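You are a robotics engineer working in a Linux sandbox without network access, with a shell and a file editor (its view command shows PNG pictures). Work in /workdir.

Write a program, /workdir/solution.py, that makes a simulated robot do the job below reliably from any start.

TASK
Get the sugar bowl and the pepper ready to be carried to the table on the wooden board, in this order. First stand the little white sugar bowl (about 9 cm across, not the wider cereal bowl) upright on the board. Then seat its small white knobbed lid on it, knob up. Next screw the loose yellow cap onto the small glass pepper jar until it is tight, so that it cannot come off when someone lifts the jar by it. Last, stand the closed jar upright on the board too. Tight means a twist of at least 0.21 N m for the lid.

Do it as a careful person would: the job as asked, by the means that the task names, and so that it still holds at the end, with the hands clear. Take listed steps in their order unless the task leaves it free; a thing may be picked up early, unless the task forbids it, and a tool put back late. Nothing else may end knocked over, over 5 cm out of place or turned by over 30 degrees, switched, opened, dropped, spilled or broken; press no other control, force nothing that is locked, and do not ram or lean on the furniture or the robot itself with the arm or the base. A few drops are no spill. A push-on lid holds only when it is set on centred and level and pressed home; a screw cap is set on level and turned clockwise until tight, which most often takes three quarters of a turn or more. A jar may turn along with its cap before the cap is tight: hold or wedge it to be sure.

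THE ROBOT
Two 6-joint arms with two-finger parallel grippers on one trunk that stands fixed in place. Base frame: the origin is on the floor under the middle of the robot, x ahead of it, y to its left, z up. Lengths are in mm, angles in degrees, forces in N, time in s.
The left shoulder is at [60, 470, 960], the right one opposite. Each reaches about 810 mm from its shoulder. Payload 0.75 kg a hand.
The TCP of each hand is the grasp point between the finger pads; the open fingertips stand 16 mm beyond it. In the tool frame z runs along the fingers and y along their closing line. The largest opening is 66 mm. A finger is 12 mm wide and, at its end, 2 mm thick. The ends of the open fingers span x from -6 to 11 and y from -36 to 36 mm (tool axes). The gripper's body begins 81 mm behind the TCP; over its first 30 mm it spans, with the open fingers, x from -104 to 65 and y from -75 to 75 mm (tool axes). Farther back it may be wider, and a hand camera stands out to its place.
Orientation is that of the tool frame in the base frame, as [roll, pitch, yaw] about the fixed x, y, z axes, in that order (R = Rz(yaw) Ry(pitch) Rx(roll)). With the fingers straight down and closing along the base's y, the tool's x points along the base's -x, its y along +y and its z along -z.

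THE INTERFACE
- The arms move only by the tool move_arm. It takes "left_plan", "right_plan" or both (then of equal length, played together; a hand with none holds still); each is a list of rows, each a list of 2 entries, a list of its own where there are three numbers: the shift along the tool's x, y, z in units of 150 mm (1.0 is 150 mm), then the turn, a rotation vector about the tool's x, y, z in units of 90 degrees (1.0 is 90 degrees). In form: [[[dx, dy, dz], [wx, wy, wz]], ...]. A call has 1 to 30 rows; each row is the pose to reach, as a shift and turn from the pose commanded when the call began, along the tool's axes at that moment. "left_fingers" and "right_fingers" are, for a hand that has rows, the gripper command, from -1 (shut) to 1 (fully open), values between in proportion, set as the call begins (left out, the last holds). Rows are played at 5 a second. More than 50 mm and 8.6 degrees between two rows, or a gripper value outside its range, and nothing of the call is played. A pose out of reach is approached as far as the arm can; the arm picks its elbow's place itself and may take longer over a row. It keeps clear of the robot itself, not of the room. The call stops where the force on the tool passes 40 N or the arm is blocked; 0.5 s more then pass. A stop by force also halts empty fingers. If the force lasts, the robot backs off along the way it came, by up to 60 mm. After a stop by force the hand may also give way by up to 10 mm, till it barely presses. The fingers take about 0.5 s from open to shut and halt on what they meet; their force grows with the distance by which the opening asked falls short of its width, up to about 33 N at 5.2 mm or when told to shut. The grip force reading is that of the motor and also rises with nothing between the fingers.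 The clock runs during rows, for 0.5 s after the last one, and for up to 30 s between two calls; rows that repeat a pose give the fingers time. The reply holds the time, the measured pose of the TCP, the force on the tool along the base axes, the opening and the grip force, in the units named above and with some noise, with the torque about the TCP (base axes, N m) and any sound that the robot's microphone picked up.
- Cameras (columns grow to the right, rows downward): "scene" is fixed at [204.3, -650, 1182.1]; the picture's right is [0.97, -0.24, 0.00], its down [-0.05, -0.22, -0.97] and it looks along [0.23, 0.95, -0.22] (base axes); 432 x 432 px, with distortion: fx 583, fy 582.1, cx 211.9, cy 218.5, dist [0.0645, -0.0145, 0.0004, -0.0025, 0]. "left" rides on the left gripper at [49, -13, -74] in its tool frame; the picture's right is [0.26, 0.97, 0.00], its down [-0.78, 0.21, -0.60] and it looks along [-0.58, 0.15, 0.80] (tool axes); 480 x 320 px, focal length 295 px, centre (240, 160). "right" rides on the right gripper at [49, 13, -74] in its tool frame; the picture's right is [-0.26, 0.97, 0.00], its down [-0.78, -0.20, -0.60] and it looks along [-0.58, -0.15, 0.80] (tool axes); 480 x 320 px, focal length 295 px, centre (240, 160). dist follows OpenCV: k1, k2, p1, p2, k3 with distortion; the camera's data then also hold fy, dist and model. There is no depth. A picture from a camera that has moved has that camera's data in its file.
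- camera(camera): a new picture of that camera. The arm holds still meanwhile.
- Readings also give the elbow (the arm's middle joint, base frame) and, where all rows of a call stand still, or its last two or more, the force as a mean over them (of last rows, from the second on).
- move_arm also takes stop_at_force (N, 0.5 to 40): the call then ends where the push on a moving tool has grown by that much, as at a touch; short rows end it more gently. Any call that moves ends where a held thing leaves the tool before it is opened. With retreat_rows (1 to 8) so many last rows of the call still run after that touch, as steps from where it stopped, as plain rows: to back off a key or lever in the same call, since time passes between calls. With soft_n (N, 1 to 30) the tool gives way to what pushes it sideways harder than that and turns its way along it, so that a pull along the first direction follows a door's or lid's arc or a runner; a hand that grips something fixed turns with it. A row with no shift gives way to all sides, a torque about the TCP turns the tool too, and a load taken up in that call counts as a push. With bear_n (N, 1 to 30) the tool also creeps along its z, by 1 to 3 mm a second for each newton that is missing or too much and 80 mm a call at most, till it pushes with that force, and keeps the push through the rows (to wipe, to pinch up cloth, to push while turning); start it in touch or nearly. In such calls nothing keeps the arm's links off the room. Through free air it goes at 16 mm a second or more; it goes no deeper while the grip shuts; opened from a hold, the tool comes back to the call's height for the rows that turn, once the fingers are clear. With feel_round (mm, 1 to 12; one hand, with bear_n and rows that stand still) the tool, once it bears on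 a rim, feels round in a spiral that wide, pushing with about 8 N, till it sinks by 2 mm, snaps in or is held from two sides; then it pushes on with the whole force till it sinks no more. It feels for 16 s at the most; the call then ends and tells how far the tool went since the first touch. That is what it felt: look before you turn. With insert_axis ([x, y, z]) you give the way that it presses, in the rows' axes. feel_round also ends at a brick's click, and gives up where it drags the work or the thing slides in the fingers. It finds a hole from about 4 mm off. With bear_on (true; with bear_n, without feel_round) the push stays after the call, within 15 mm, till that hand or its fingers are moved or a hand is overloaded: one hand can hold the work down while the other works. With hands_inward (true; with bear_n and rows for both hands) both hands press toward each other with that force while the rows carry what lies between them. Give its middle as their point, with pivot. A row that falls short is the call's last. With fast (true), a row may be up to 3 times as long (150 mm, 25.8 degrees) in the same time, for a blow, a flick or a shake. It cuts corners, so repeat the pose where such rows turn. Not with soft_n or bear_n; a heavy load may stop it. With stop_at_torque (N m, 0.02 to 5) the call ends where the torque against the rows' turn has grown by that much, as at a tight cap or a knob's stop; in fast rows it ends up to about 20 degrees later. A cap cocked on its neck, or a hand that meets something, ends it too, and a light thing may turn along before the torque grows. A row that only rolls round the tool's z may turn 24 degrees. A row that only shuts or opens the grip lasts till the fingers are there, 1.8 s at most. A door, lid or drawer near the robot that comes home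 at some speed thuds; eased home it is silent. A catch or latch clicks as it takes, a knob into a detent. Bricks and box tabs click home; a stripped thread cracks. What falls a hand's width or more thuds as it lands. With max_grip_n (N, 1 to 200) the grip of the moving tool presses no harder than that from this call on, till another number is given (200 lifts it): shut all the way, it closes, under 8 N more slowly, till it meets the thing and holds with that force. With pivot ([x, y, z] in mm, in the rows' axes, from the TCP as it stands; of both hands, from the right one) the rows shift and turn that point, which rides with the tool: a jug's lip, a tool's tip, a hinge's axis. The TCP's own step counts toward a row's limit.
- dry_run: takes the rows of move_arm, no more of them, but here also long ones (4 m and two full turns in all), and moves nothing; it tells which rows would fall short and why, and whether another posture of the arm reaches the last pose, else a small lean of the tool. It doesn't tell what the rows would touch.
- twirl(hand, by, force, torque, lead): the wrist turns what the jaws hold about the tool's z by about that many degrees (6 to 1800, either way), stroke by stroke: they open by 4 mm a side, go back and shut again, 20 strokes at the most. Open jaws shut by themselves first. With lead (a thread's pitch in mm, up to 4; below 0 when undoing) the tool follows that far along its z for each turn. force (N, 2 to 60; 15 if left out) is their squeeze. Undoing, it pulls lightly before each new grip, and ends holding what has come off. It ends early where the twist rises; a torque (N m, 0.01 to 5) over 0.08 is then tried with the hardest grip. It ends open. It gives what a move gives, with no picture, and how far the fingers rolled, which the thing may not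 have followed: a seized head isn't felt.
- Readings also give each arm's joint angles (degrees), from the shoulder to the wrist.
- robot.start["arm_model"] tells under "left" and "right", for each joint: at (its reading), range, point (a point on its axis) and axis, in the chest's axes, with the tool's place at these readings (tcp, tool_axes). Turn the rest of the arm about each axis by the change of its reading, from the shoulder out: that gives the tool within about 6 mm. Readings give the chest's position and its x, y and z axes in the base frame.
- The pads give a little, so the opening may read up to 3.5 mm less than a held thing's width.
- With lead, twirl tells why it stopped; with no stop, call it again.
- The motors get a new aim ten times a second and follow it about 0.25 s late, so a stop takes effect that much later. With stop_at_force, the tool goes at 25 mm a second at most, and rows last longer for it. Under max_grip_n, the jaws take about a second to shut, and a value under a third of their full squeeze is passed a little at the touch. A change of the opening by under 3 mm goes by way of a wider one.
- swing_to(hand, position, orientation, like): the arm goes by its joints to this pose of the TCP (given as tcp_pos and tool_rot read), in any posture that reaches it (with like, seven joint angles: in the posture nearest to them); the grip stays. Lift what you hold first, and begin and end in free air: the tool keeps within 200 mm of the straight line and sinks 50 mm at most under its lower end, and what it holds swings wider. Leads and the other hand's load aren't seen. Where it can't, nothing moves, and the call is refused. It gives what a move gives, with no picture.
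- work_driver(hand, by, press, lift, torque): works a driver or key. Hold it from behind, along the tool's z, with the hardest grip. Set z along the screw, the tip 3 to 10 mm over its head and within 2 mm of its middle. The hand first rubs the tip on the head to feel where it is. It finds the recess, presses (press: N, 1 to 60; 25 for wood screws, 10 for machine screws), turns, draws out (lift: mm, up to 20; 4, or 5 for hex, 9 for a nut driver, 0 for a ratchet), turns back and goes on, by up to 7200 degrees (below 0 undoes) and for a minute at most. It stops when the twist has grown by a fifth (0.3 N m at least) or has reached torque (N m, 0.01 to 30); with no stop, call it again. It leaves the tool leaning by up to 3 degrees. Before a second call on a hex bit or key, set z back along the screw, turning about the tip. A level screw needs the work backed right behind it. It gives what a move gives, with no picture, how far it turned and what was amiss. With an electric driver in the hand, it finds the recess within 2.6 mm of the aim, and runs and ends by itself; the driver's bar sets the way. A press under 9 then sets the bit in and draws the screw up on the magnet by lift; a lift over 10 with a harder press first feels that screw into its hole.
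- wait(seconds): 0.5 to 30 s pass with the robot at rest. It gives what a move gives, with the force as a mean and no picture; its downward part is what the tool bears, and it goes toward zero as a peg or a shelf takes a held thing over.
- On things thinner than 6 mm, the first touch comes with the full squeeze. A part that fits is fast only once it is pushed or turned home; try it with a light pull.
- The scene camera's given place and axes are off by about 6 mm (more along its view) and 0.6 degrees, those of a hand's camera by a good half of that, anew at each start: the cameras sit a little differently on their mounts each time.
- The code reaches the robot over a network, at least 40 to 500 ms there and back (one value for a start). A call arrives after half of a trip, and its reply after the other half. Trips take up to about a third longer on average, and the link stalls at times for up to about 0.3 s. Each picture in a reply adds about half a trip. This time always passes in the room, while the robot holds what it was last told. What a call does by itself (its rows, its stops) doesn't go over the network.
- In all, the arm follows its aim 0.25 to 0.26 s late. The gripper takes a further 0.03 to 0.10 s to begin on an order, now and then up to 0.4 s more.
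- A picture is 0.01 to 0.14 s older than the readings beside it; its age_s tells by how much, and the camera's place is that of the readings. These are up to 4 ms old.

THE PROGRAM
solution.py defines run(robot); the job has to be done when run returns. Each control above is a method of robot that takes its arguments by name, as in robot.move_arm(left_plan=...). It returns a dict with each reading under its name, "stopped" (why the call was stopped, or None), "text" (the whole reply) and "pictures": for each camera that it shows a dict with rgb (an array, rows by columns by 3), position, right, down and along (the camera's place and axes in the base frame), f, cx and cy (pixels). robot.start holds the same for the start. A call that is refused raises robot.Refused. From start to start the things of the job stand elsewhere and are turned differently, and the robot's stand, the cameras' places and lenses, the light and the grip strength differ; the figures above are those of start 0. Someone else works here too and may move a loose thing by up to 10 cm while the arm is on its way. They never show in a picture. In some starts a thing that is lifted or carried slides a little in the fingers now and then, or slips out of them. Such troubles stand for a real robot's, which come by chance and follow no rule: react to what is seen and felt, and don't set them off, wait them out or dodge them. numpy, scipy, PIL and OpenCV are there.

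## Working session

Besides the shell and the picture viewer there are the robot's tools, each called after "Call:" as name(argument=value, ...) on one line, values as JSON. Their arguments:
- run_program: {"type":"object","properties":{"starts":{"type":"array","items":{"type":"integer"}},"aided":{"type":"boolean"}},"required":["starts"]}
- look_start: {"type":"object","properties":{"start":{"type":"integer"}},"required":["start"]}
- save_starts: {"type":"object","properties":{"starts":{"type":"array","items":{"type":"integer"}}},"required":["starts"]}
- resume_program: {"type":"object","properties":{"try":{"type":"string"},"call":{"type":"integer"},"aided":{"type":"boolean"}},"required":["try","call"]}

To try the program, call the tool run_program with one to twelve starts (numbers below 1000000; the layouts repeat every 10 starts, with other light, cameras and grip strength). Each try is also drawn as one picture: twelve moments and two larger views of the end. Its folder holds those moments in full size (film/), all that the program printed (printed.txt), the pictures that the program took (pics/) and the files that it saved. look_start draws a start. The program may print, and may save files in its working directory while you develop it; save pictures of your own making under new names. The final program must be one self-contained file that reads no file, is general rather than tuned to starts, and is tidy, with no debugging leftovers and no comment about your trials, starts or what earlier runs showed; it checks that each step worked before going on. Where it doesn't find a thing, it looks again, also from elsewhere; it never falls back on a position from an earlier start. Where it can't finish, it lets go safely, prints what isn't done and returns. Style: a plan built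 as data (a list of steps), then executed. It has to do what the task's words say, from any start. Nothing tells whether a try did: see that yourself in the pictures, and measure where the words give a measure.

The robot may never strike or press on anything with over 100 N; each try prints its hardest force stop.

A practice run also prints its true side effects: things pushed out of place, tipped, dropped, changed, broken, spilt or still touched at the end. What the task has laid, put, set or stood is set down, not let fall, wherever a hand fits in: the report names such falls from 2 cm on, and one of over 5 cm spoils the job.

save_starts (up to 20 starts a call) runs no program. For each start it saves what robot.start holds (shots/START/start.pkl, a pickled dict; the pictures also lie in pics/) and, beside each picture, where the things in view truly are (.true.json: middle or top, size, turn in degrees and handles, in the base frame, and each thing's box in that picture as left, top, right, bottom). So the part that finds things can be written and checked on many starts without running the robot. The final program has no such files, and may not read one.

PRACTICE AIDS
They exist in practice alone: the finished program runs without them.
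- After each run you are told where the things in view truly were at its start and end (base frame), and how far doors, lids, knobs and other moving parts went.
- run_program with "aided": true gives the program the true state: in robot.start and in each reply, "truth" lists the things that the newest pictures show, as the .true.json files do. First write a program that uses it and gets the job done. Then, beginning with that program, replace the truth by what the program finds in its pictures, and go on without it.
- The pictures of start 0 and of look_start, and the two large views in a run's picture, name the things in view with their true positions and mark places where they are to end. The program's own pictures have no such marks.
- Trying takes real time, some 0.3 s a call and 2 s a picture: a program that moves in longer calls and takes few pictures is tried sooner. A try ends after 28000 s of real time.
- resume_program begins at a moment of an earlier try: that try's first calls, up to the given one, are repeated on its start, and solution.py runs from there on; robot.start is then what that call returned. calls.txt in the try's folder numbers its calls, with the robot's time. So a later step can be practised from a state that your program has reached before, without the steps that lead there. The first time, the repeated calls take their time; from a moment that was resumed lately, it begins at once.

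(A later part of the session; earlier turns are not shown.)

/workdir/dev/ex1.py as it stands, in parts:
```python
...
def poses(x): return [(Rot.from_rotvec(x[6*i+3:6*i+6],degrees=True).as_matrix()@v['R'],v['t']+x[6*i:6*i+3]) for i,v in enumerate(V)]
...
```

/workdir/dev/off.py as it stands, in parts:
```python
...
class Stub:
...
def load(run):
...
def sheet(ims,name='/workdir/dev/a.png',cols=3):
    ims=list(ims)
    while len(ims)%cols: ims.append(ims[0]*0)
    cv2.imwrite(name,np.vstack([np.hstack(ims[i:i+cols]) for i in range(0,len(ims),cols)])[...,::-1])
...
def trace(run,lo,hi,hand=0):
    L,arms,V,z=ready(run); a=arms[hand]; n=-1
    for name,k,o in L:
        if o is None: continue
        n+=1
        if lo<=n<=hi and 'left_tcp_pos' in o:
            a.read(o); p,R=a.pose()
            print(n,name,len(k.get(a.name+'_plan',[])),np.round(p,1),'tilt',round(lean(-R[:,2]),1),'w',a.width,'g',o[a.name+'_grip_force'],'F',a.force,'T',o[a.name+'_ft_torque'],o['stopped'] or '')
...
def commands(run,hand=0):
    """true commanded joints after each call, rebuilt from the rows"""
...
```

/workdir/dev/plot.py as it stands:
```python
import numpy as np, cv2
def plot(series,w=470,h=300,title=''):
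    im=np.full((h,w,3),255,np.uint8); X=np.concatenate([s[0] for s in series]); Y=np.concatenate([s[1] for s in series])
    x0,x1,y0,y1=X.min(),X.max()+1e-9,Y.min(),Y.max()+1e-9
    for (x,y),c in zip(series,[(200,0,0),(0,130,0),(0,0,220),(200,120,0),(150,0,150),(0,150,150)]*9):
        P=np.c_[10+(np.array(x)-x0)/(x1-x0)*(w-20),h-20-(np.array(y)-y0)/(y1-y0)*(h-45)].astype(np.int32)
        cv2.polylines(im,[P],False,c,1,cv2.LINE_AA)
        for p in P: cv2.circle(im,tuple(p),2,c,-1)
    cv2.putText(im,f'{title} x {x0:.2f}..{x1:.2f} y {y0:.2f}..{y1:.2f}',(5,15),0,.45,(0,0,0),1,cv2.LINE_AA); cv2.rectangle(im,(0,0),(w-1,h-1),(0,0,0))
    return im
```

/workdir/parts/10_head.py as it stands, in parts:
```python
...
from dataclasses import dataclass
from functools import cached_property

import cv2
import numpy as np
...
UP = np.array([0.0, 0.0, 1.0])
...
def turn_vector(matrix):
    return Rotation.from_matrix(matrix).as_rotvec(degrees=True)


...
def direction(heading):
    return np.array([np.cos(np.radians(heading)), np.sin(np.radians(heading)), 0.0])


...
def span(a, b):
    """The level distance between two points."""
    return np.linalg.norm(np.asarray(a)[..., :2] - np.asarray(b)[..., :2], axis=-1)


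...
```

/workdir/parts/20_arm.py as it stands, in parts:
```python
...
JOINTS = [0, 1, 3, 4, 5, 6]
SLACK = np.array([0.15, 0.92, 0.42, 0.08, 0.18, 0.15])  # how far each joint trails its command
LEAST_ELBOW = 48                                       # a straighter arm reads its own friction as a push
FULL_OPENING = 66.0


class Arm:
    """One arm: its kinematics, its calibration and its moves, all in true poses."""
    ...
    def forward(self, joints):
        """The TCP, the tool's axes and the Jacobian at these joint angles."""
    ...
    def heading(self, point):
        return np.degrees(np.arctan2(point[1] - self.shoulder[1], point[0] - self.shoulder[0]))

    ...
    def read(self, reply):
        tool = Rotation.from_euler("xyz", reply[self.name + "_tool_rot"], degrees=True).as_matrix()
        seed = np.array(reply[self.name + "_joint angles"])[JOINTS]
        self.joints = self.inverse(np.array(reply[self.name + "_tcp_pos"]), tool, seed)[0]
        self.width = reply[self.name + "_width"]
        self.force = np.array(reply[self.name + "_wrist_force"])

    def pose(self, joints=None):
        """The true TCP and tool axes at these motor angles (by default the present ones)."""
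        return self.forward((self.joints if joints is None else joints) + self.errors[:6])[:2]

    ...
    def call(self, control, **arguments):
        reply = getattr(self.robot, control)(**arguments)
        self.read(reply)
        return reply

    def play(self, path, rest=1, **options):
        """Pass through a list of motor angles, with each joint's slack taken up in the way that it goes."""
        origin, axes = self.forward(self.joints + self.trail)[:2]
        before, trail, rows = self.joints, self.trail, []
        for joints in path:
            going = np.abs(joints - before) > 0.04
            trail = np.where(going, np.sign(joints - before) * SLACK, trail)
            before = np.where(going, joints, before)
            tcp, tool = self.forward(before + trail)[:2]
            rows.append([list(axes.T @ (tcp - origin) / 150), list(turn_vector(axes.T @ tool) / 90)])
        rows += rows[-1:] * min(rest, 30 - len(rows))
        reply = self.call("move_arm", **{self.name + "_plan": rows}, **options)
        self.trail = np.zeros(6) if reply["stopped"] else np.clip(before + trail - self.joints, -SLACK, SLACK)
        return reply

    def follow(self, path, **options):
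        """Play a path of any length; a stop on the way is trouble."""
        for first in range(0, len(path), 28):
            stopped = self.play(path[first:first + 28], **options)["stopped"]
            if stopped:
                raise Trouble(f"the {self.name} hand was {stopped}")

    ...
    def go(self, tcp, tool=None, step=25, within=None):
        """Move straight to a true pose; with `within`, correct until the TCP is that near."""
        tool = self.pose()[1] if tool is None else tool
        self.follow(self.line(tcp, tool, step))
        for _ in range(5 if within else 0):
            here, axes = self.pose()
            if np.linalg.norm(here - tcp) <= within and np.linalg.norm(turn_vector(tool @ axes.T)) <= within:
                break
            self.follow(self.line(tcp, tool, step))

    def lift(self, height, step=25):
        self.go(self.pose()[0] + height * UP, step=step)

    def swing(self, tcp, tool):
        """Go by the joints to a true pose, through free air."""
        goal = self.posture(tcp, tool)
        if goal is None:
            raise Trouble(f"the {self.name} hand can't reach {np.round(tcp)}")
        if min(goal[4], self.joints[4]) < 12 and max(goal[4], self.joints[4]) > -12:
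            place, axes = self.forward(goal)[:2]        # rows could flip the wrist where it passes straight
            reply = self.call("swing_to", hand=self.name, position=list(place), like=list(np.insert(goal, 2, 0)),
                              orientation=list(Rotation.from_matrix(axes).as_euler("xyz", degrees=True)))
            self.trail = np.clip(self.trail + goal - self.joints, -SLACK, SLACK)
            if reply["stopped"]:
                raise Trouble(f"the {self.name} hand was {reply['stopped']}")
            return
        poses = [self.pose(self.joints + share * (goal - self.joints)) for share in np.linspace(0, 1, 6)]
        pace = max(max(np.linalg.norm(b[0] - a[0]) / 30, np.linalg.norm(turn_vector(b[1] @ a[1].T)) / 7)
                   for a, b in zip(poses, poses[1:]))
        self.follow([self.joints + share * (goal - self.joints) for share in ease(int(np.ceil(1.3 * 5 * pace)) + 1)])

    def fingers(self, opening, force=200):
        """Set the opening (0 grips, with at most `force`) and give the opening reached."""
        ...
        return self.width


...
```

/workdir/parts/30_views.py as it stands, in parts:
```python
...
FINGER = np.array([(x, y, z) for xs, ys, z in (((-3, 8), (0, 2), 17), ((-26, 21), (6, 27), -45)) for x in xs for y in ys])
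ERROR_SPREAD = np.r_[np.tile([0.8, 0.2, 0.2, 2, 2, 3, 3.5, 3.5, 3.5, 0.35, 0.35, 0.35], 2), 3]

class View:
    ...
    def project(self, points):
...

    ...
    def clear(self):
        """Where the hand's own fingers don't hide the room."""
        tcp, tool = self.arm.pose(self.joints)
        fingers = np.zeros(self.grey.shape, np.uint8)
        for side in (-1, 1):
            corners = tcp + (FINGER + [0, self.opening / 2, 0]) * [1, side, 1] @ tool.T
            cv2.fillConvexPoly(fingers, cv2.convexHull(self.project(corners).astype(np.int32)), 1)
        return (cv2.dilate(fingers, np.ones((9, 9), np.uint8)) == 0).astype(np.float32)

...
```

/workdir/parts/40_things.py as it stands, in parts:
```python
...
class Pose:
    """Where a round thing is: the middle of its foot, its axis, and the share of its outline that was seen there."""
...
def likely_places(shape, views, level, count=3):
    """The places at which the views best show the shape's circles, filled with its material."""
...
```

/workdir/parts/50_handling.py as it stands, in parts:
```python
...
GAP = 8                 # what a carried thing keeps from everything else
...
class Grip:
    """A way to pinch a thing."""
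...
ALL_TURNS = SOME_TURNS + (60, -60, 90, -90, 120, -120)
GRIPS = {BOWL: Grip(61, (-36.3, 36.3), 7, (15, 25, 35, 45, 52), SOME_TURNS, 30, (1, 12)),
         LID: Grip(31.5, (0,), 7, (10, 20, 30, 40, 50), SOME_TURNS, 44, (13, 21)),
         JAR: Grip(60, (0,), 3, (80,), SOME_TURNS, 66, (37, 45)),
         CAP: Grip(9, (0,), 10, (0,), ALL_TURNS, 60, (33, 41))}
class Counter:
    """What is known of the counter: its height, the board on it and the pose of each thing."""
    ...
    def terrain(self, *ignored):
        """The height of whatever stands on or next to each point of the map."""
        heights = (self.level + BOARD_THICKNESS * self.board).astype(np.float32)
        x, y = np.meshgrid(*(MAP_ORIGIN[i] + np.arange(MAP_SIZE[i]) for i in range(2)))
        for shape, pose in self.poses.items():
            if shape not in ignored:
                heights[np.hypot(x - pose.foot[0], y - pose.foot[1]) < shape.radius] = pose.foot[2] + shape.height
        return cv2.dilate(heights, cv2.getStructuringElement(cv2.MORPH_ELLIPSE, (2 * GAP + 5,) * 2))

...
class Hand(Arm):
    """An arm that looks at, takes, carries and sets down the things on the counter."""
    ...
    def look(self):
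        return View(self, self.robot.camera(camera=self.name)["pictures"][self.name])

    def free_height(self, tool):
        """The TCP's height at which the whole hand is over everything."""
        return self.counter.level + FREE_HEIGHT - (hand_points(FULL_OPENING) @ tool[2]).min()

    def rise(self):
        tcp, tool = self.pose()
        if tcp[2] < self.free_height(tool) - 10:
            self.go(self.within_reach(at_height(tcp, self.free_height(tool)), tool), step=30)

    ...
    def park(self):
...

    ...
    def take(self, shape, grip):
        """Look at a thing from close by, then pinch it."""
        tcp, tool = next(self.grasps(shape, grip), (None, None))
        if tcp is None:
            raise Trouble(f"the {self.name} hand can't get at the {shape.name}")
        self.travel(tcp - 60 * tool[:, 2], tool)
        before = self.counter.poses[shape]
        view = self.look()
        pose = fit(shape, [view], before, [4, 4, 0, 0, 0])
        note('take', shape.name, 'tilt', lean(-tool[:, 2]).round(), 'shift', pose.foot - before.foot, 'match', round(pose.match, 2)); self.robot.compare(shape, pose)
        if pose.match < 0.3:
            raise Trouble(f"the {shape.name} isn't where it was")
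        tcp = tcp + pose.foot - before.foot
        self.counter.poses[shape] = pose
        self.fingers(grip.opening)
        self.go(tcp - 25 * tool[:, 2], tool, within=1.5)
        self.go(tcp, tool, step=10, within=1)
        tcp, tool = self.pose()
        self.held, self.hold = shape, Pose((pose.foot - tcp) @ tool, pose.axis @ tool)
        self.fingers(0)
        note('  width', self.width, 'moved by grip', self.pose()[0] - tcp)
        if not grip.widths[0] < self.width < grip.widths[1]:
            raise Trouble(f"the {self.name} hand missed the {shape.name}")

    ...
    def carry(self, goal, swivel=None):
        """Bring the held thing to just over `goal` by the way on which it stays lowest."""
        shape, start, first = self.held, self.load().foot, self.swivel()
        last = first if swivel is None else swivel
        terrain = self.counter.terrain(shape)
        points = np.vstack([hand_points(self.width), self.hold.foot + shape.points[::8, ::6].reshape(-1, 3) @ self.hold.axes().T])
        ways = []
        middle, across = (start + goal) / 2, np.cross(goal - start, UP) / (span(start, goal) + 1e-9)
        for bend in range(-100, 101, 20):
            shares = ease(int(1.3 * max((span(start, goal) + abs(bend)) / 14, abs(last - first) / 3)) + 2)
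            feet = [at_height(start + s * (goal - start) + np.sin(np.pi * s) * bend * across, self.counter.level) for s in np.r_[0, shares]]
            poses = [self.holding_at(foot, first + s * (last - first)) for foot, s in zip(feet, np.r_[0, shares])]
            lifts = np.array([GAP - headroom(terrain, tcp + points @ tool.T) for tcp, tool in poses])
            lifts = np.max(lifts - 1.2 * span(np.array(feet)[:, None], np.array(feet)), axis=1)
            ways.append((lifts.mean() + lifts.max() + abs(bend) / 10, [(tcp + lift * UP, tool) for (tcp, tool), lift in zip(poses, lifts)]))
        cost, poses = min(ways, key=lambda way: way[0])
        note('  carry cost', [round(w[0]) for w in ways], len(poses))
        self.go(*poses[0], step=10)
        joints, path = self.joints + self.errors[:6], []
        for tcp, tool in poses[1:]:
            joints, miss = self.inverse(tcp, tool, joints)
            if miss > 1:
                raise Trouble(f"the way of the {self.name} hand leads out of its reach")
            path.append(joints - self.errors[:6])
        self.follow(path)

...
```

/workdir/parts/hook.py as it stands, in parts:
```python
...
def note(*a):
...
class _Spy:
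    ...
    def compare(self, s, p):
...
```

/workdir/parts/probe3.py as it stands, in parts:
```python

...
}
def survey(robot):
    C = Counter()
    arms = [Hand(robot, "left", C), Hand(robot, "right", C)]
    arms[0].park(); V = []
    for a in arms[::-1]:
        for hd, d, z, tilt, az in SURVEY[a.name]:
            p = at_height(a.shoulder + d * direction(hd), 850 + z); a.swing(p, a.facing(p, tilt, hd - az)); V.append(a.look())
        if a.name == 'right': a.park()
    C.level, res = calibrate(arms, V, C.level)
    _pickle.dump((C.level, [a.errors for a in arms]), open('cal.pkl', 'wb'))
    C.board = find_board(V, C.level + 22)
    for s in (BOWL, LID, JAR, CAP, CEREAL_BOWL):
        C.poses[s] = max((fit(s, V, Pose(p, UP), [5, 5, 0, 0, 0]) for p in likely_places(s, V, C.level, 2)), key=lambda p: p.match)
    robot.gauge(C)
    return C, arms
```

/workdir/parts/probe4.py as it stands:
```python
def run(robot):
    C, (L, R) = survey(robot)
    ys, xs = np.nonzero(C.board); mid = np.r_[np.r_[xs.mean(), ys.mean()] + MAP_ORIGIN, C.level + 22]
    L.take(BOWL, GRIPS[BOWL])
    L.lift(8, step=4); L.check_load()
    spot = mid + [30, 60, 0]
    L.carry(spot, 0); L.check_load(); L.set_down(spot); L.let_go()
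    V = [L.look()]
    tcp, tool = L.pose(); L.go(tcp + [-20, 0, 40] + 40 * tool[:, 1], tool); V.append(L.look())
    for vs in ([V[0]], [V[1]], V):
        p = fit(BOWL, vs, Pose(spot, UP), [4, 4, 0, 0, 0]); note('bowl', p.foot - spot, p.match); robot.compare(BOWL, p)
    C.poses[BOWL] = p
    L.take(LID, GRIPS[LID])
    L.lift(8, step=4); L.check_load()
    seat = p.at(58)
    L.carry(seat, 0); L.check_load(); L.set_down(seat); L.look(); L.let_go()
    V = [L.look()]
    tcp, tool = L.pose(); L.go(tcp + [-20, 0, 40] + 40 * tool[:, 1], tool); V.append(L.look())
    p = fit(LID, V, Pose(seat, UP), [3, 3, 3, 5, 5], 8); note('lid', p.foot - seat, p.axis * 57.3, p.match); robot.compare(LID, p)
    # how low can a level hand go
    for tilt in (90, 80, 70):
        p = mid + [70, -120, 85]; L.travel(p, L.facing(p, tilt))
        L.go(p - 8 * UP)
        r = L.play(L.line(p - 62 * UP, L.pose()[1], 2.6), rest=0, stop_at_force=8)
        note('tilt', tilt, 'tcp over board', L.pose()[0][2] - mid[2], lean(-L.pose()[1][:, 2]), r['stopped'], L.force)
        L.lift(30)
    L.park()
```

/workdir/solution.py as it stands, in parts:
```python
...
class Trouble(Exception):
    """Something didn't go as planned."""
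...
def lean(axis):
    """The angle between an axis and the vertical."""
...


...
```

View /workdir/dev/a.png

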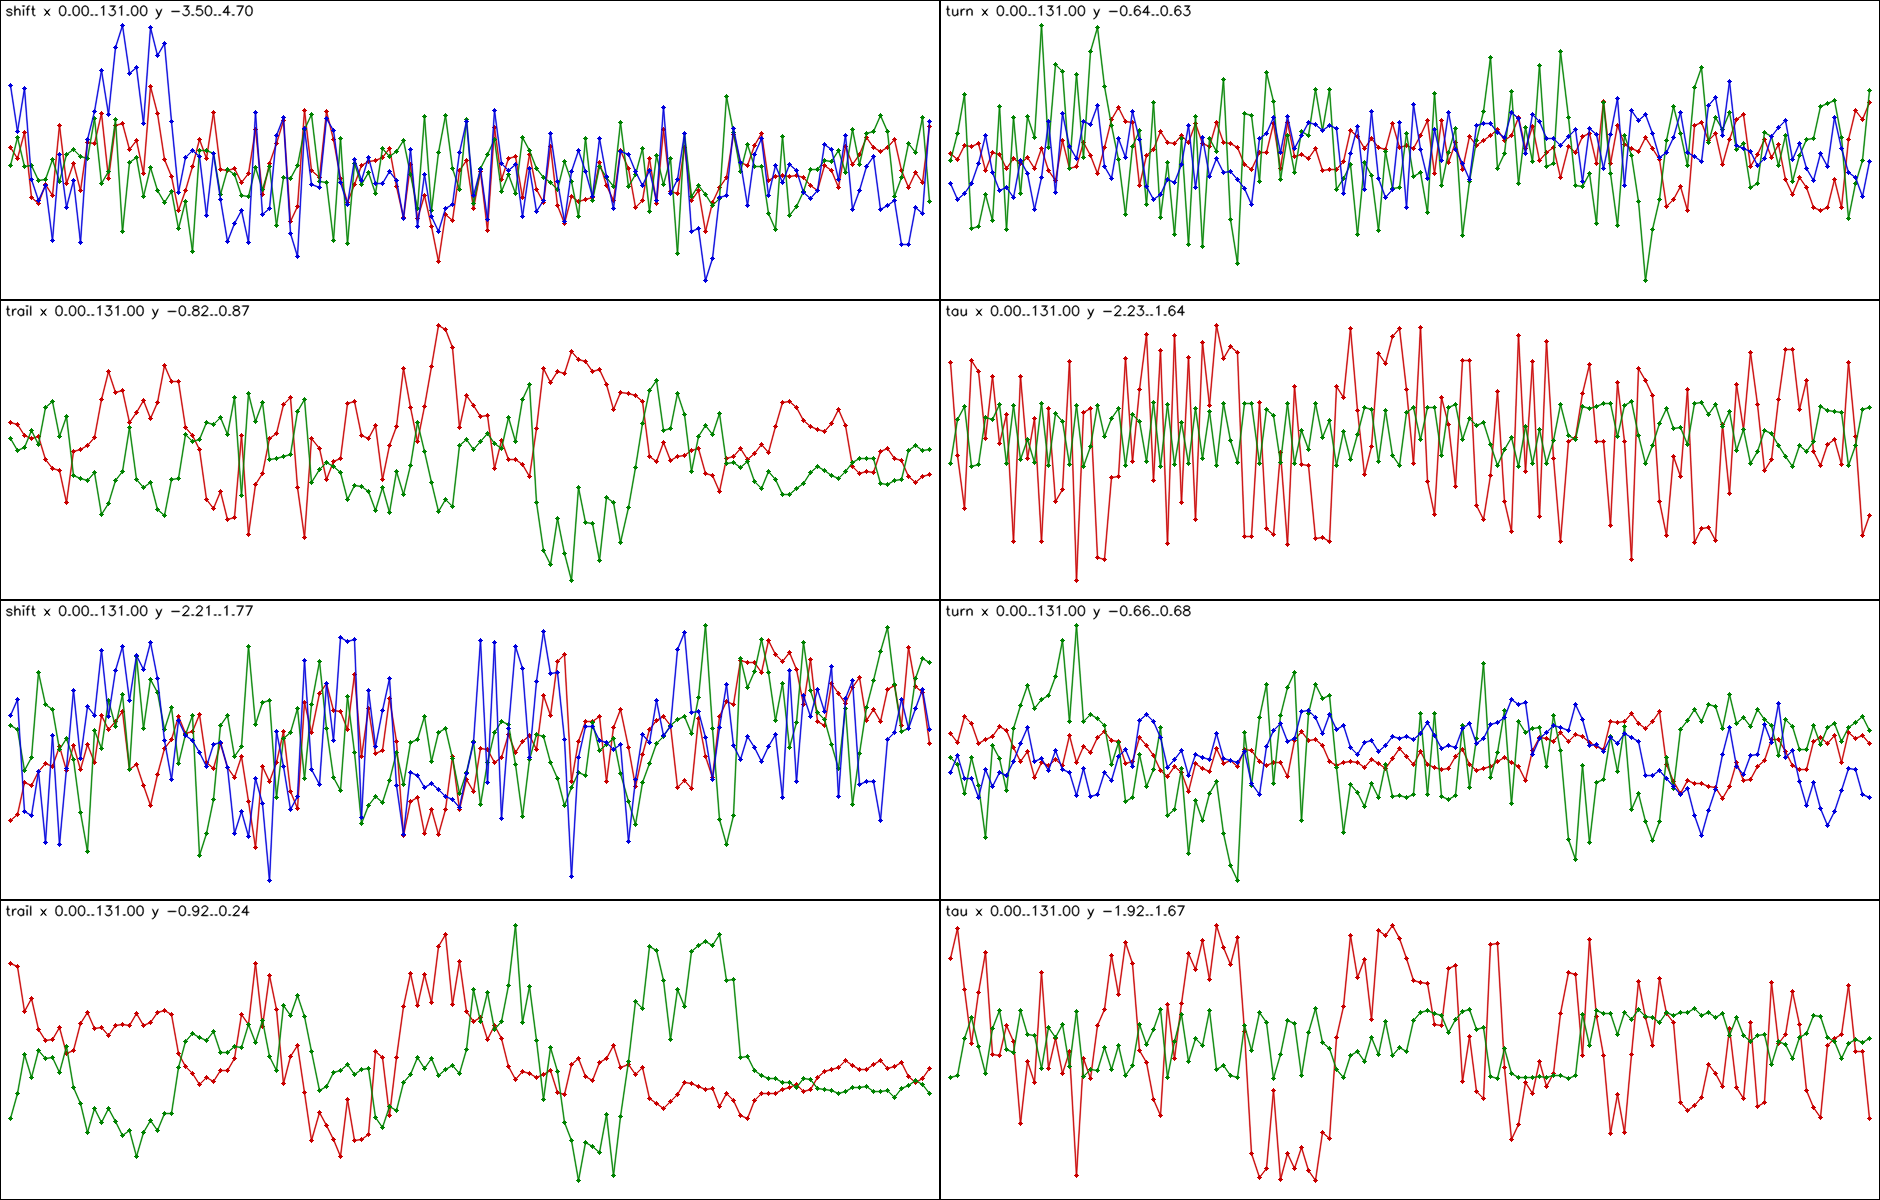

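```bash
cd /workdir/dev && cat > fr.py <<'E'
from off import *
from plot import plot
rows=[]
for r in sorted(glob.glob('/workdir/runs/00[3-8]*/log.pkl')):
    L=pickle.load(open(r,'rb'))
    for hi,h in enumerate(('left','right')):
        a=Arm(Stub(L[0][2]),h)
        for name,k,o in L[1:]:
            if o is None or 'left_tcp_pos' not in o: continue
            q0=a.joints.copy(); a.read(o); q=a.joints
            if o['stopped'] or h+'_plan' not in k: continue
            p,R,J=a.forward(q); tf=-J[:3].T@a.force/1000*57.2958; t=tf-J[3:].T@np.array(o[h+'_ft_torque']); t[[1,2,4]]-=tf[4]
            w=p-200*R[:,2]; e=np.array(o[h+'_elbow']); d=direction(a.heading(p))
            rows.append((int(r.split('start')[1].split('/')[0]),hi,*(q-q0),*t,(e-a.shoulder)@d,(w-a.shoulder)@d,(p-a.shoulder)@d))
R=np.array(rows); ims=[]
for j in(1,2):
  for s in(1,-1):
    m=s*R[:,2+j]>3; A=np.c_[np.ones(m.sum()),R[m,14:17]/100]; c=np.linalg.lstsq(A,R[m,8+j],rcond=None)[0]; res=R[m,8+j]-A@c
    c2=np.polyfit(R[m,15]/100,R[m,8+j],1)
    print(j,s,m.sum(),c,res.std().round(2),'wrist only',c2,(R[m,8+j]-np.polyval(c2,R[m,15]/100)).std().round(2))
    print('   ',{(int(k),h):round(float(res[(R[m,0]==k)&(R[m,1]==h)].mean()),1) for k in np.unique(R[:,0]) for h in(0,1) if ((R[m,0]==k)&(R[m,1]==h)).sum()>1})
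E
python fr.py
```

```text
1 1 145 [ 1.09  0.17 -0.05  0.18] 0.37 wrist only [0.31 0.59] 0.39
    {(0, 0): -0.3, (0, 1): -0.1, (1, 0): 0.0, (1, 1): 0.0, (2, 0): -0.0, (2, 1): 0.3, (3, 0): -0.1, (3, 1): 0.3, (4, 0): 0.1, (4, 1): -0.1, (6, 0): 0.3, (6, 1): -0.0, (7, 0): 0.0, (7, 1): -0.1, (9, 0): 0.2, (9, 1): 0.0, (15, 0): -0.1, (15, 1): 0.2}
1 -1 119 [ 4.86  1.82 -2.26 -0.25] 0.31 wrist only [-0.72 -0.47] 0.34
    {(0, 0): 0.1, (0, 1): 0.1, (1, 0): -0.4, (1, 1): 0.1, (2, 0): 0.0, (2, 1): -0.2, (3, 0): 0.1, (3, 1): -0.1, (4, 0): 0.0, (4, 1): 0.2, (6, 0): 0.0, (6, 1): 0.2, (7, 0): -0.2, (7, 1): 0.2, (9, 0): -0.3, (9, 1): -0.1, (15, 0): 0.1, (15, 1): 0.1}
2 1 173 [-9.52 -4.13  3.47  0.28] 0.6 wrist only [-0.34  2.51] 0.73
    {(0, 0): 0.2, (0, 1): 0.1, (1, 0): -0.2, (1, 1): -0.0, (2, 0): -0.1, (2, 1): 0.3, (3, 0): -0.1, (3, 1): 0.0, (4, 0): 0.0, (4, 1): 0.0, (6, 0): 0.1, (6, 1): -0.3, (7, 0): -0.1, (7, 1): -0.1, (9, 0): -0.3, (9, 1): 0.4, (15, 0): 0.3, (15, 1): 0.2}
2 -1 182 [ 5.05  3.32 -2.27 -0.33] 0.51 wrist only [ 0.7 -4.6] 0.61
    {(0, 0): -0.3, (0, 1): -0.1, (1, 0): 0.3, (1, 1): 0.0, (2, 0): 0.4, (2, 1): -0.4, (3, 0): 0.4, (3, 1): 0.3, (4, 0): -0.1, (4, 1): -0.2, (6, 0): -0.0, (6, 1): 0.0, (7, 0): 0.1, (7, 1): -0.1, (9, 0): 0.2, (9, 1): -0.6, (15, 0): -0.4, (15, 1): -0.1}
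```

```bash
cd /workdir/dev && cat > fm2.py <<'E'
from off import *
from scipy.optimize import minimize
D=[]
for r in('003_start0','003_start1','003_start7'):
    L,arms,V=load(r)
    print([(v.arm.name[0],round(v.width)) for v in V if v.width<60])
    for v in V:
        if v.width<60: D.append((v,cv2.medianBlur((v.rgb.mean(2)<0.5*np.median(v.rgb.mean(2)[v.pale>0])).astype(np.uint8),5)>0))
def mask(v,p):
    tcp,tool=v.arm.pose(v.joints); m=np.zeros((320,480),np.uint8)
    base=np.array([(x,y,z) for x in (-20,p[0]) for y in (p[1],p[2]) for z in (p[3],-66)])
    for s in(-1,1):
      for P in (FINGER,base):
        cv2.fillConvexPoly(m,cv2.convexHull((v.project(tcp+(P+[0,v.width/2,0])*[1,s,1]@tool.T)).astype(np.int32)),1)
    return m>0
f=lambda p:sum((2*(d&~mask(v,p))+(~d&mask(v,p))).sum() for v,d in D)
p0=np.array([25,5,35,-45.])
r=minimize(f,p0,method='Nelder-Mead',options=dict(initial_simplex=np.vstack([p0,p0+4*np.eye(4)]),maxfev=300)); print(r.x,r.fun,f(p0))
ims=[]
for v,d in D[:6]:
    im=(255*(v.rgb/255.)**.6).astype(np.uint8); cs,_=cv2.findContours(mask(v,r.x).astype(np.uint8),cv2.RETR_LIST,cv2.CHAIN_APPROX_NONE); cv2.drawContours(im,cs,-1,(255,0,0),1); ims.append(im)
sheet(ims,cols=3)
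E
python fm2.py
```

```text
[('r', 50), ('r', 33), ('r', 17), ('r', 0), ('l', 50), ('l', 33), ('l', 17), ('l', 0), ('l', 43), ('r', 40), ('r', 40), ('l', 43)]
[('r', 50), ('r', 34), ('r', 17), ('r', 0), ('l', 50), ('l', 33), ('l', 17), ('l', 0), ('l', 43), ('r', 40), ('r', 40), ('l', 43)]
[('r', 50), ('r', 33), ('r', 17), ('r', 0), ('l', 50), ('l', 33), ('l', 17), ('l', 0), ('l', 43), ('r', 40), ('r', 40), ('l', 43)]
[ 24.23   3.95  27.48 -36.32] 909652.0 949127
```

View /workdir/dev/a.png

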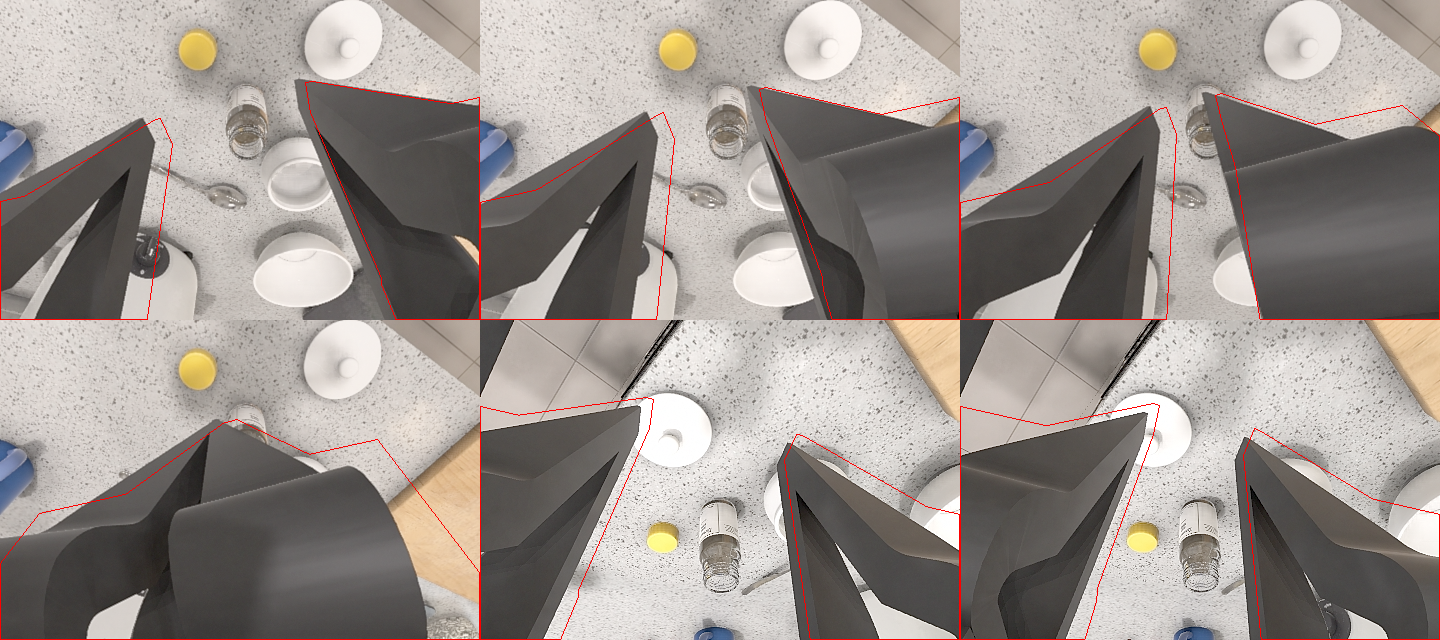

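```bash
cd /workdir && python - <<'E'
s=open('parts/20_arm.py').read()
s=s.replace('''SLACK = np.array([0.15, 0.92, 0.42, 0.08, 0.18, 0.15])  # how far each joint trails its command
LEAST_ELBOW = 48                                       # a straighter''','''SLACK = np.array([0.1, 0.5, 0.3, 0.08, 0.2, 0.15])     # how far each joint trails its command
LEAST_ELBOW = 48                                       # a straighter''')
a=s.index('    def play('); b=s.index('    def follow(')
s=s[:a]+'''    def slack(self, joints):
        """The least and the most by which a command may lead each joint; the shoulder's grows with its lever."""
        tcp, tool = self.forward(joints)[:2]
        least = -SLACK
        least[1] = 0.26 - 0.0052 * max(span(tcp - HAND_LENGTH * tool[:, 2], self.shoulder), 200)
        return least, SLACK

    def play(self, path, rest=1, **options):
        """Pass through a list of motor angles, with each joint's slack taken up in the way that it goes."""
        origin, axes = self.forward(self.joints + self.trail)[:2]
        before, trail, rows = self.joints, self.trail, []
        for joints in path:
            least, most = self.slack(joints)
            going = np.abs(joints - before) > 0.05
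            trail = np.where(going, np.where(joints > before, most, least), np.clip(trail, least, most))
            before = np.where(going, joints, before)
            tcp, tool = self.forward(before + trail)[:2]
            rows.append([list(axes.T @ (tcp - origin) / 150), list(turn_vector(axes.T @ tool) / 90)])
        rows += rows[-1:] * min(rest, 30 - len(rows))
        start = self.joints
        reply = self.call("move_arm", **{self.name + "_plan": rows}, **options)
        self.trail = np.clip(before + trail - self.joints, least, most)
        if going[1] and abs(self.joints[1] - start[1]) > 0.1:
            self.trail[1] = trail[1]
        if reply["stopped"]:
            self.trail = np.zeros(6)
        return reply

'''+s[b:]
s=s.replace('FULL_OPENING = 66.0','FULL_OPENING = 66.0\nHAND_LENGTH = 200.0                                    # from the wrist to the TCP')
s=s.replace('np.clip(self.trail + goal - self.joints, -SLACK, SLACK)','np.clip(self.trail + goal - self.joints, *self.slack(goal))')
s=s.replace('''        for _ in range(5 if within else 0):
            here, axes = self.pose()
            if np.linalg.norm(here - tcp) <= within and np.linalg.norm(turn_vector(tool @ axes.T)) <= within:
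                break''','''        for _ in range(8 if within else 0):
            here, axes = self.pose()
            if max(span(here, tcp), abs(here[2] - tcp[2]), np.linalg.norm(turn_vector(tool @ axes.T)) / 2) <= within:
                break''')
s=s.replace('''    def lift(self, height, step=25):
        self.go(self.pose()[0] + height * UP, step=step)''','''    def lift(self, height, step=25):
        self.go(self.pose()[0] + height * UP, step=step, within=2.5)''')
open('parts/20_arm.py','w').write(s)
s=open('parts/30_views.py').read()
s=s.replace('''ERROR_SPREAD =''','''FINGER_BASE = np.array([(x, y, z) for x in (-20, 23) for y in (4, 28) for z in (-37, -66)])
ERROR_SPREAD =''',1)
s=s.replace('''        for side in (-1, 1):
            corners = tcp + (FINGER + [0''','''        for side, part in product((-1, 1), (FINGER, FINGER_BASE)):
            corners = tcp + (part + [0''')
open('parts/30_views.py','w').write(s)
s=open('parts/10_head.py').read()
s=s.replace('cached_property\n','cached_property\nfrom itertools import product\n')
open('parts/10_head.py','w').write(s)
s=open('parts/50_handling.py').read()
s=s.replace('Grip(61, (-36.3','Grip(58, (-36.3').replace("self.go(*poses[0], step=10)","self.go(*poses[0], step=10, within=2.5)")
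s=s.replace('(2 * GAP + 5,) * 2','(4 * GAP + 1,) * 2')
open('parts/50_handling.py','w').write(s)
E
cat parts/[0-9]*.py parts/probe3.py parts/probe4.py parts/hook.py > solution.py
```

```text
(no output)
```

Call:
run_program(starts=[2], aided=true)

```text
start 2: the program ran to its end; ended at 87 s after 46 calls; force stops 0; side effects: none; picture: runs/009_start2/film.png
truly, at the start (base frame, mm): sugar bowl middle [448.0, -17.0, 882.0], turned -91.0 degrees; chopping board top [435.0, 250.0, 872.0], turned 90.0 degrees; sugar bowl lid middle [344.0, -11.0, 868.0], turned 178.0 degrees; spice jar middle [386.0, -121.0, 900.0], turned 119.0 degrees; wooden board middle [435.0, 250.0, 861.0], turned 90.0 degrees; lid middle [430.0, -190.0, 859.0], turned 90.0 degrees; kitchen scale tare button middle [624.0, 255.0, 869.0], slid to -0.0 (shut 0.0, open 2.0); cereal bowl middle [640.0, 90.0, 884.0], turned -90.0 degrees; spoon middle [600.0, -130.0, 859.0], turned 94.0 degrees; top bench drawer middle [511.0, 129.0, 706.0], slid to 0.0 (shut 0.0, open 400.0)
truly, at the end (base frame, mm): sugar bowl middle [467.0, -111.0, 882.0], turned -93.0 degrees; chopping board top [435.0, 250.0, 872.0], turned 90.0 degrees; sugar bowl lid middle [344.0, -11.0, 868.0], turned 178.0 degrees; spice jar middle [386.0, -121.0, 900.0], turned 119.0 degrees; lid middle [430.0, -190.0, 859.0], turned 90.0 degrees; spoon middle [600.0, -130.0, 859.0], turned 94.0 degrees; cereal bowl middle [640.0, 90.0, 884.0], turned -90.0 degrees; top bench drawer middle [511.0, 129.0, 706.0], slid to 0.0 (shut 0.0, open 400.0); wooden board middle [435.0, 250.0, 861.0], turned 90.0 degrees; rice cooker heat dial middle [713.0, -130.0, 902.0], turned to 210.0 degrees (shut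 210.0, open 0.0); kitchen scale tare button middle [624.0, 255.0, 869.0], slid to -0.0 (shut 0.0, open 2.0); mug middle [650.0, -350.0, 897.0], turned 150.0 degrees; tongs middle [596.0, -564.0, 865.0], turned 90.0 degrees; rice cooker middle [843.0, -130.0, 945.0], turned -90.0 degrees
truly, parts that move: kitchen scale tare button slides from 0 (shut) to 2 (open) mm: -0 at the start, -0 to -0 on the way, -0 at the end; top bench drawer slides from 0 (shut) to 400 (open) mm: 0 at the start, 0 to 0 on the way, 0 at the end; rice cooker heat dial turns from 210 (shut) to 0 (open) degrees: 210 at the start, 210 to 210 on the way, 210 at the end
Traceback (most recent call last):
  File "solution.py", line 849, in run
    try: _run(_Spy(robot))
         ~~~~^^^^^^^^^^^^^
  File "solution.py", line 789, in run
    L.take(BOWL, GRIPS[BOWL])
    ~~~~~~^^^^^^^^^^^^^^^^^^^
  File "solution.py", line 689, in take
    raise Trouble(f"the {self.name} hand missed the {shape.name}")
<run_path>.Trouble: the left hand missed the sugar bowl
```

```bash
cd /workdir && cat runs/009_start2/notes.txt; cd dev; python -c "
from off import *
trace('009_start2',31,51)"
```

```text
gauge [-1.1 -2.5 -0.3] level 849.6060318182751
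take sugar bowl tilt 25.0 shift [-1.5  0.3  0. ] match 0.38
      truth sugar bowl est-true [-1.2  0.2  0.4] tilt est/true 0.0 0 true [448.0, -17.0, 882.0] yaw -91.0
  width 0.0 moved by grip [-0.4  0.7 -2. ]
31 move_arm 12 [ 403.2  -21.3 1000.9] tilt 23.8 w 66.0 g 0.0 F [-9.8 16.  -3.2] T [0.34, 0.33, -0.02] 
32 move_arm 3 [403.  -22.1 977.1] tilt 26.1 w 66.0 g 0.0 F [ 16.1 -21.5   2.7] T [0.46, 0.19, -0.03] 
34 move_arm 5 [402.7 -22.3 977.6] tilt 26.2 w 30.0 g 0.0 F [ 7.1 -9.8 -2.2] T [-0.06, 0.09, 0.0] 
35 move_arm 4 [410.8 -31.8 929.6] tilt 24.4 w 30.0 g 0.1 F [-13.   15.5   0.3] T [0.38, 0.29, 0.07] 
36 move_arm 2 [411.7 -33.5 945. ] tilt 25.8 w 30.0 g 0.0 F [  8.7 -12.4  -2.4] T [0.48, 0.16, -0.03] 
37 move_arm 2 [410.6 -32.3 933.7] tilt 24.5 w 30.0 g 0.0 F [ 1.8 -1.3  5.9] T [0.31, 0.31, 0.0] 
38 move_arm 2 [410.4 -31.9 939.7] tilt 25.2 w 30.0 g 0.0 F [ 4.7 -7.5 -6.1] T [-0.2, -0.25, 0.0] 
39 move_arm 2 [411.3 -33.9 932.8] tilt 24.7 w 30.0 g 0.0 F [-13.9  18.8  -2.2] T [-0.26, -0.19, -0.02] 
40 move_arm 2 [409.9 -33.8 940.1] tilt 24.8 w 30.0 g 0.0 F [ 4.3 -6.3 -6.2] T [-0.05, 0.02, 0.0] 
41 move_arm 2 [410.6 -34.8 941.6] tilt 25.3 w 30.0 g 0.1 F [ 16.4 -22.5   1.9] T [0.35, 0.28, -0.01] 
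42 move_arm 2 [409.5 -33.3 936.1] tilt 25.2 w 30.0 g 0.1 F [ 15.  -22.1   0.8] T [0.36, 0.23, 0.04] 
43 move_arm 2 [409.8 -32.  929.5] tilt 24.3 w 30.0 g 0.2 F [-13.2  18.1  -2.6] T [-0.38, -0.13, 0.02] 
44 move_arm 4 [417.  -40.5 916.9] tilt 24.9 w 30.0 g 0.0 F [-12.9  17.3   0.2] T [0.41, 0.22, -0.01] 
45 move_arm 2 [416.8 -41.8 914.9] tilt 25.2 w 30.0 g 0.0 F [-4.1  6.9  3.4] T [-0.03, -0.09, -0.05] 
46 move_arm 5 [416.5 -41.1 912.9] tilt 24.9 w 0.0 g 20.4 F [-10.1  16.1  -1.1] T [-0.32, -0.29, -0.03] 
```

```bash
cd /workdir/dev && cat >> off.py <<'E'
def jtrace(run,lo,hi,hand=0):
    L,arms,V=load(run); a=arms[hand]
    for n,k,q,dq,tr,dc,t,f,T in commands(run,hand):
        J=a.forward(q)[2]; tf=-J[:3].T@f/1000*57.2958; tau=tf-J[3:].T@T; tau[[1,2,4]]-=tf[4]
        if lo<=n<=hi: print(n,k,'q',q[[1,2]].round(),'dcmd',dc[[1,2,4]],'dq',dq[[1,2,4]],'trail',tr[[1,2,4]],'tau',tau[[1,2,4]].round(1))
E
python -c "
from off import *
jtrace('009_start2',25,51)"
```

```text
25 10 q [24. 68.] dcmd [  4.48   9.27 -40.11] dq [  2.09   8.85 -39.21] trail [ 0.55  0.67 -0.88] tau [ 2.1  1.6 -0.5]
27 17 q [28. 57.] dcmd [  3.3  -11.89  32.56] dq [  3.43 -10.88  31.3 ] trail [ 0.43 -0.34  0.39] tau [ 1.9 -1.   0.5]
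29 12 q [22. 65.] dcmd [-7.31  8.69 11.88] dq [-5.54  8.12 12.1 ] trail [-1.34  0.23  0.17] tau [-3.7  1.1  0.2]
31 12 q [35. 54.] dcmd [ 14.18 -11.49 -38.84] dq [ 12.53 -11.59 -37.84] trail [ 0.31  0.33 -0.83] tau [ 2.  -1.2 -0.5]
32 3 q [33. 61.] dcmd [-3.65  7.64 -8.08] dq [-1.6   7.94 -8.65] trail [-1.74  0.02 -0.25] tau [-4.4  0.9 -0.5]
34 5 q [33. 62.] dcmd [ 0. -0.  0.] dq [-0.08  0.07 -0.08] trail [-1.66 -0.04 -0.18] tau [-3.5 -0.4 -0. ]
35 4 q [39. 60.] dcmd [ 8.18 -2.2  -2.53] dq [ 5.7  -1.26 -2.65] trail [ 0.82 -0.98 -0.06] tau [ 2.7 -1.3 -0.5]
36 2 q [38. 60.] dcmd [-3.62 -0.24  0.3 ] dq [-1.11 -0.6   0.29] trail [-1.7  -0.62 -0.05] tau [-4.2 -0.6 -0.5]
37 2 q [38. 60.] dcmd [3.61 0.46 0.19] dq [0.94 0.12 0.24] trail [ 0.97 -0.29 -0.1 ] tau [ 2.4  1.4 -0.4]
38 2 q [38. 60.] dcmd [-3.43  0.18 -0.47] dq [-0.84  0.54 -0.41] trail [-1.62 -0.65 -0.16] tau [-4.3 -1.1  0.3]
39 2 q [39. 59.] dcmd [ 3.49 -0.72  0.46] dq [ 1.15 -0.85  0.21] trail [ 0.73 -0.52  0.09] tau [ 2.7 -1.3  0.3]
40 2 q [38. 59.] dcmd [-3.74  0.71 -0.  ] dq [-0.54 -0.41  0.86] trail [-2.47  0.6  -0.77] tau [-4.5 -1.5  0. ]
41 2 q [38. 59.] dcmd [-0.15  0.77 -0.79] dq [-0.12  0.07 -0.45] trail [-2.49  1.31 -1.11] tau [-3.9  1.2 -0.4]
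42 2 q [38. 61.] dcmd [ 0.01  0.69 -0.33] dq [-0.2   1.39 -1.09] trail [-2.28  0.61 -0.35] tau [-4.2  1.  -0.4]
43 2 q [39. 60.] dcmd [ 2.97 -0.69  0.75] dq [ 0.7  -0.24  0.47] trail [-0.    0.17 -0.07] tau [ 2.4 -1.4  0.4]
44 4 q [41. 58.] dcmd [ 2.97 -2.35 -1.7 ] dq [ 2.81 -2.45 -0.98] trail [ 0.15  0.27 -0.79] tau [ 2.6 -1.4 -0.5]
45 2 q [42. 58.] dcmd [ 0.17  0.58 -0.31] dq [ 0.11  0.26 -0.68] trail [ 0.21  0.59 -0.42] tau [3.  0.7 0.1]
46 5 q [42. 58.] dcmd [ 0. -0.  0.] dq [0.11 0.11 0.08] trail [ 0.11  0.48 -0.51] tau [ 2.4 -0.9  0.4]
```

```bash
cd /workdir && python - <<'E'
s=open('parts/20_arm.py').read()
s=s.replace('least[1] = 0.26 - 0.0052 * max','least[1] = 0.2 - 0.004 * max')
open('parts/20_arm.py','w').write(s)
s=open('parts/50_handling.py').read()
a=s.index('        before = self.counter.poses[shape]'); b=s.index('        tcp, tool = self.pose()\n        self.held, self.hold')
s=s[:a]+'''        for back, opening in ((60, FULL_OPENING), (28, grip.opening)):
            self.go(tcp - back * tool[:, 2], tool, within=3)
            self.fingers(opening)
            before = self.counter.poses[shape]
            pose = fit(shape, [self.look()], before, [3, 3, 0, 0, 0])
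            note('take', shape.name, 'tilt', lean(-tool[:, 2]).round(), 'shift', pose.foot - before.foot, 'match', round(pose.match, 2)); self.robot.compare(shape, pose)
            if pose.match < 0.25:
                raise Trouble(f"the {shape.name} isn't where it was")
        pose = before
        self.go(tcp, tool, step=8, within=1.5)
        note('  at grasp', self.pose()[0] - tcp)
'''+s[b:]
open('parts/50_handling.py','w').write(s)
s=open('parts/probe3.py').read()
s=s.replace('''def survey(robot):
    C = Counter()
    arms = [Hand(robot, "left", C), Hand(robot, "right", C)]
''','''def take(robot, C, arms, a, s):
    for _ in range(3):
        try: return a.take(s, GRIPS[s])
        except Trouble as e:
            note('TROUBLE', e); a.held = None; a.fingers(GRIPS[s].opening); a.lift(50); a.fingers(66)
            a.park(); V = views(arms)
            C.poses[s] = max((fit(s, V, Pose(p, UP), [5, 5, 0, 0, 0]) for p in likely_places(s, V, C.level, 2)), key=lambda p: p.match)
def views(arms):
''').replace('''    C.level, res =''','''    return V
def survey(robot):
    C = Counter()
    arms = [Hand(robot, "left", C), Hand(robot, "right", C)]
    V = views(arms)
    C.level, res =''')
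open('parts/probe3.py','w').write(s)
s=open('parts/probe4.py').read()
s=s.replace('L.take(BOWL, GRIPS[BOWL])','take(robot, C, [L, R], L, BOWL)').replace('L.take(LID, GRIPS[LID])','take(robot, C, [L, R], L, LID)').replace('lift(8,','lift(10,')
open('parts/probe4.py','w').write(s)
E
cat parts/[0-9]*.py parts/probe3.py parts/probe4.py parts/hook.py > solution.py
```

```text
(no output)
```

Call:
run_program(starts=[2,5], aided=true)

```text
start 2: the program ran to its end; ended at 135 s after 78 calls; force stops 0; side effects: none; picture: runs/010_start2/film.png
truly, at the start (base frame, mm): sugar bowl middle [448.0, -17.0, 882.0], turned -91.0 degrees; chopping board top [435.0, 250.0, 872.0], turned 90.0 degrees; sugar bowl lid middle [344.0, -11.0, 868.0], turned 178.0 degrees; spice jar middle [386.0, -121.0, 900.0], turned 119.0 degrees; wooden board middle [435.0, 250.0, 861.0], turned 90.0 degrees; lid middle [430.0, -190.0, 859.0], turned 90.0 degrees; kitchen scale tare button middle [624.0, 255.0, 869.0], slid to -0.0 (shut 0.0, open 2.0); cereal bowl middle [640.0, 90.0, 884.0], turned -90.0 degrees; spoon middle [600.0, -130.0, 859.0], turned 94.0 degrees; top bench drawer middle [511.0, 129.0, 706.0], slid to 0.0 (shut 0.0, open 400.0)
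truly, at the end (base frame, mm): sugar bowl middle [463.0, 311.0, 904.0], turned -65.0 degrees; chopping board top [435.0, 250.0, 872.0], turned 90.0 degrees; sugar bowl lid middle [357.0, 19.0, 868.0], turned 175.0 degrees; spice jar middle [386.0, -121.0, 900.0], turned 119.0 degrees; wooden board middle [435.0, 250.0, 861.0], turned 90.0 degrees; lid middle [430.0, -190.0, 859.0], turned 90.0 degrees; top bench drawer middle [511.0, 129.0, 706.0], slid to 0.0 (shut 0.0, open 400.0); cereal bowl middle [640.0, 90.0, 884.0], turned -90.0 degrees; spoon middle [600.0, -130.0, 859.0], turned 94.0 degrees; kitchen scale tare button middle [624.0, 255.0, 869.0], slid to -0.0 (shut 0.0, open 2.0); rice cooker heat dial middle [713.0, -130.0, 902.0], turned to 210.0 degrees (shut 210.0, open 0.0); tongs middle [596.0, -564.0, 865.0], turned 90.0 degrees; kitchen scale middle [710.0, 310.0, 859.0], turned -90.0 degrees; mug middle [650.0, -350.0, 897.0], turned 150.0 degrees
truly, parts that move: kitchen scale tare button slides from 0 (shut) to 2 (open) mm: -0 at the start, -0 to -0 on the way, -0 at the end; top bench drawer slides from 0 (shut) to 400 (open) mm: 0 at the start, 0 to 0 on the way, 0 at the end; rice cooker heat dial turns from 210 (shut) to 0 (open) degrees: 210 at the start, 210 to 210 on the way, 210 at the end
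Traceback (most recent call last):
  File "solution.py", line 859, in run
    try: _run(_Spy(robot))
         ~~~~^^^^^^^^^^^^^
  File "solution.py", line 811, in run
    L.carry(seat, 0); L.check_load(); L.set_down(seat); L.look(); L.let_go()
    ~~~~~~~^^^^^^^^^
  File "solution.py", line 744, in carry
    self.follow(path)
    ~~~~~~~~~~~^^^^^^
  File "solution.py", line 185, in follow
    raise Trouble(f"the {self.name} hand was {stopped}")
<run_path>.Trouble: the left hand was stopped in row 10 (left hand): the held thing left the tool; the commanded pose is now the measured one

start 5: the program ran to its end; ended at 188 s after 115 calls; force stops 0; side effects: none; picture: runs/010_start5/film.png
truly, at the start (base frame, mm): sugar bowl middle [500.0, 0.0, 882.0], turned 90.0 degrees; chopping board top [435.0, 250.0, 872.0], turned 90.0 degrees; sugar bowl lid middle [351.0, 3.0, 868.0], turned -175.0 degrees; spice jar middle [343.0, -160.0, 900.0], turned 54.0 degrees; lid middle [430.0, -190.0, 859.0], turned 90.0 degrees; wooden board middle [435.0, 250.0, 861.0], turned 90.0 degrees; spoon middle [600.0, -130.0, 859.0], turned 94.0 degrees; cereal bowl middle [640.0, 90.0, 884.0], turned -90.0 degrees; kitchen scale tare button middle [624.0, 255.0, 869.0], slid to -0.0 (shut 0.0, open 2.0); top bench drawer middle [511.0, 129.0, 706.0], slid to 0.0 (shut 0.0, open 400.0); rice cooker heat dial middle [713.0, -130.0, 902.0], turned to 210.0 degrees (shut 210.0, open 0.0); mug middle [650.0, -350.0, 897.0], turned 150.0 degrees
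truly, at the end (base frame, mm): sugar bowl middle [467.0, 309.0, 904.0], turned 111.0 degrees; chopping board top [435.0, 250.0, 872.0], turned 90.0 degrees; sugar bowl lid middle [469.0, 309.0, 948.0], turned -138.0 degrees; spice jar middle [343.0, -160.0, 900.0], turned 54.0 degrees; wooden board middle [435.0, 250.0, 861.0], turned 90.0 degrees; lid middle [430.0, -190.0, 859.0], turned 90.0 degrees; lid middle [650.0, 485.0, 1014.0], turned -90.0 degrees; rice jar middle [650.0, 485.0, 934.0], turned -90.0 degrees; tongs middle [595.0, -564.0, 865.0], turned 90.0 degrees; kitchen scale tare button middle [624.0, 255.0, 869.0], slid to -0.0 (shut 0.0, open 2.0); mug middle [650.0, -350.0, 897.0], turned 150.0 degrees
truly, parts that move: kitchen scale tare button slides from 0 (shut) to 2 (open) mm: -0 at the start, -0 to -0 on the way, -0 at the end; top bench drawer slides from 0 (shut) to 400 (open) mm: 0 at the start, 0 to 0 on the way, 0 at the end; rice cooker heat dial turns from 210 (shut) to 0 (open) degrees: 210 at the start, 210 to 210 on the way, 210 at the end
```

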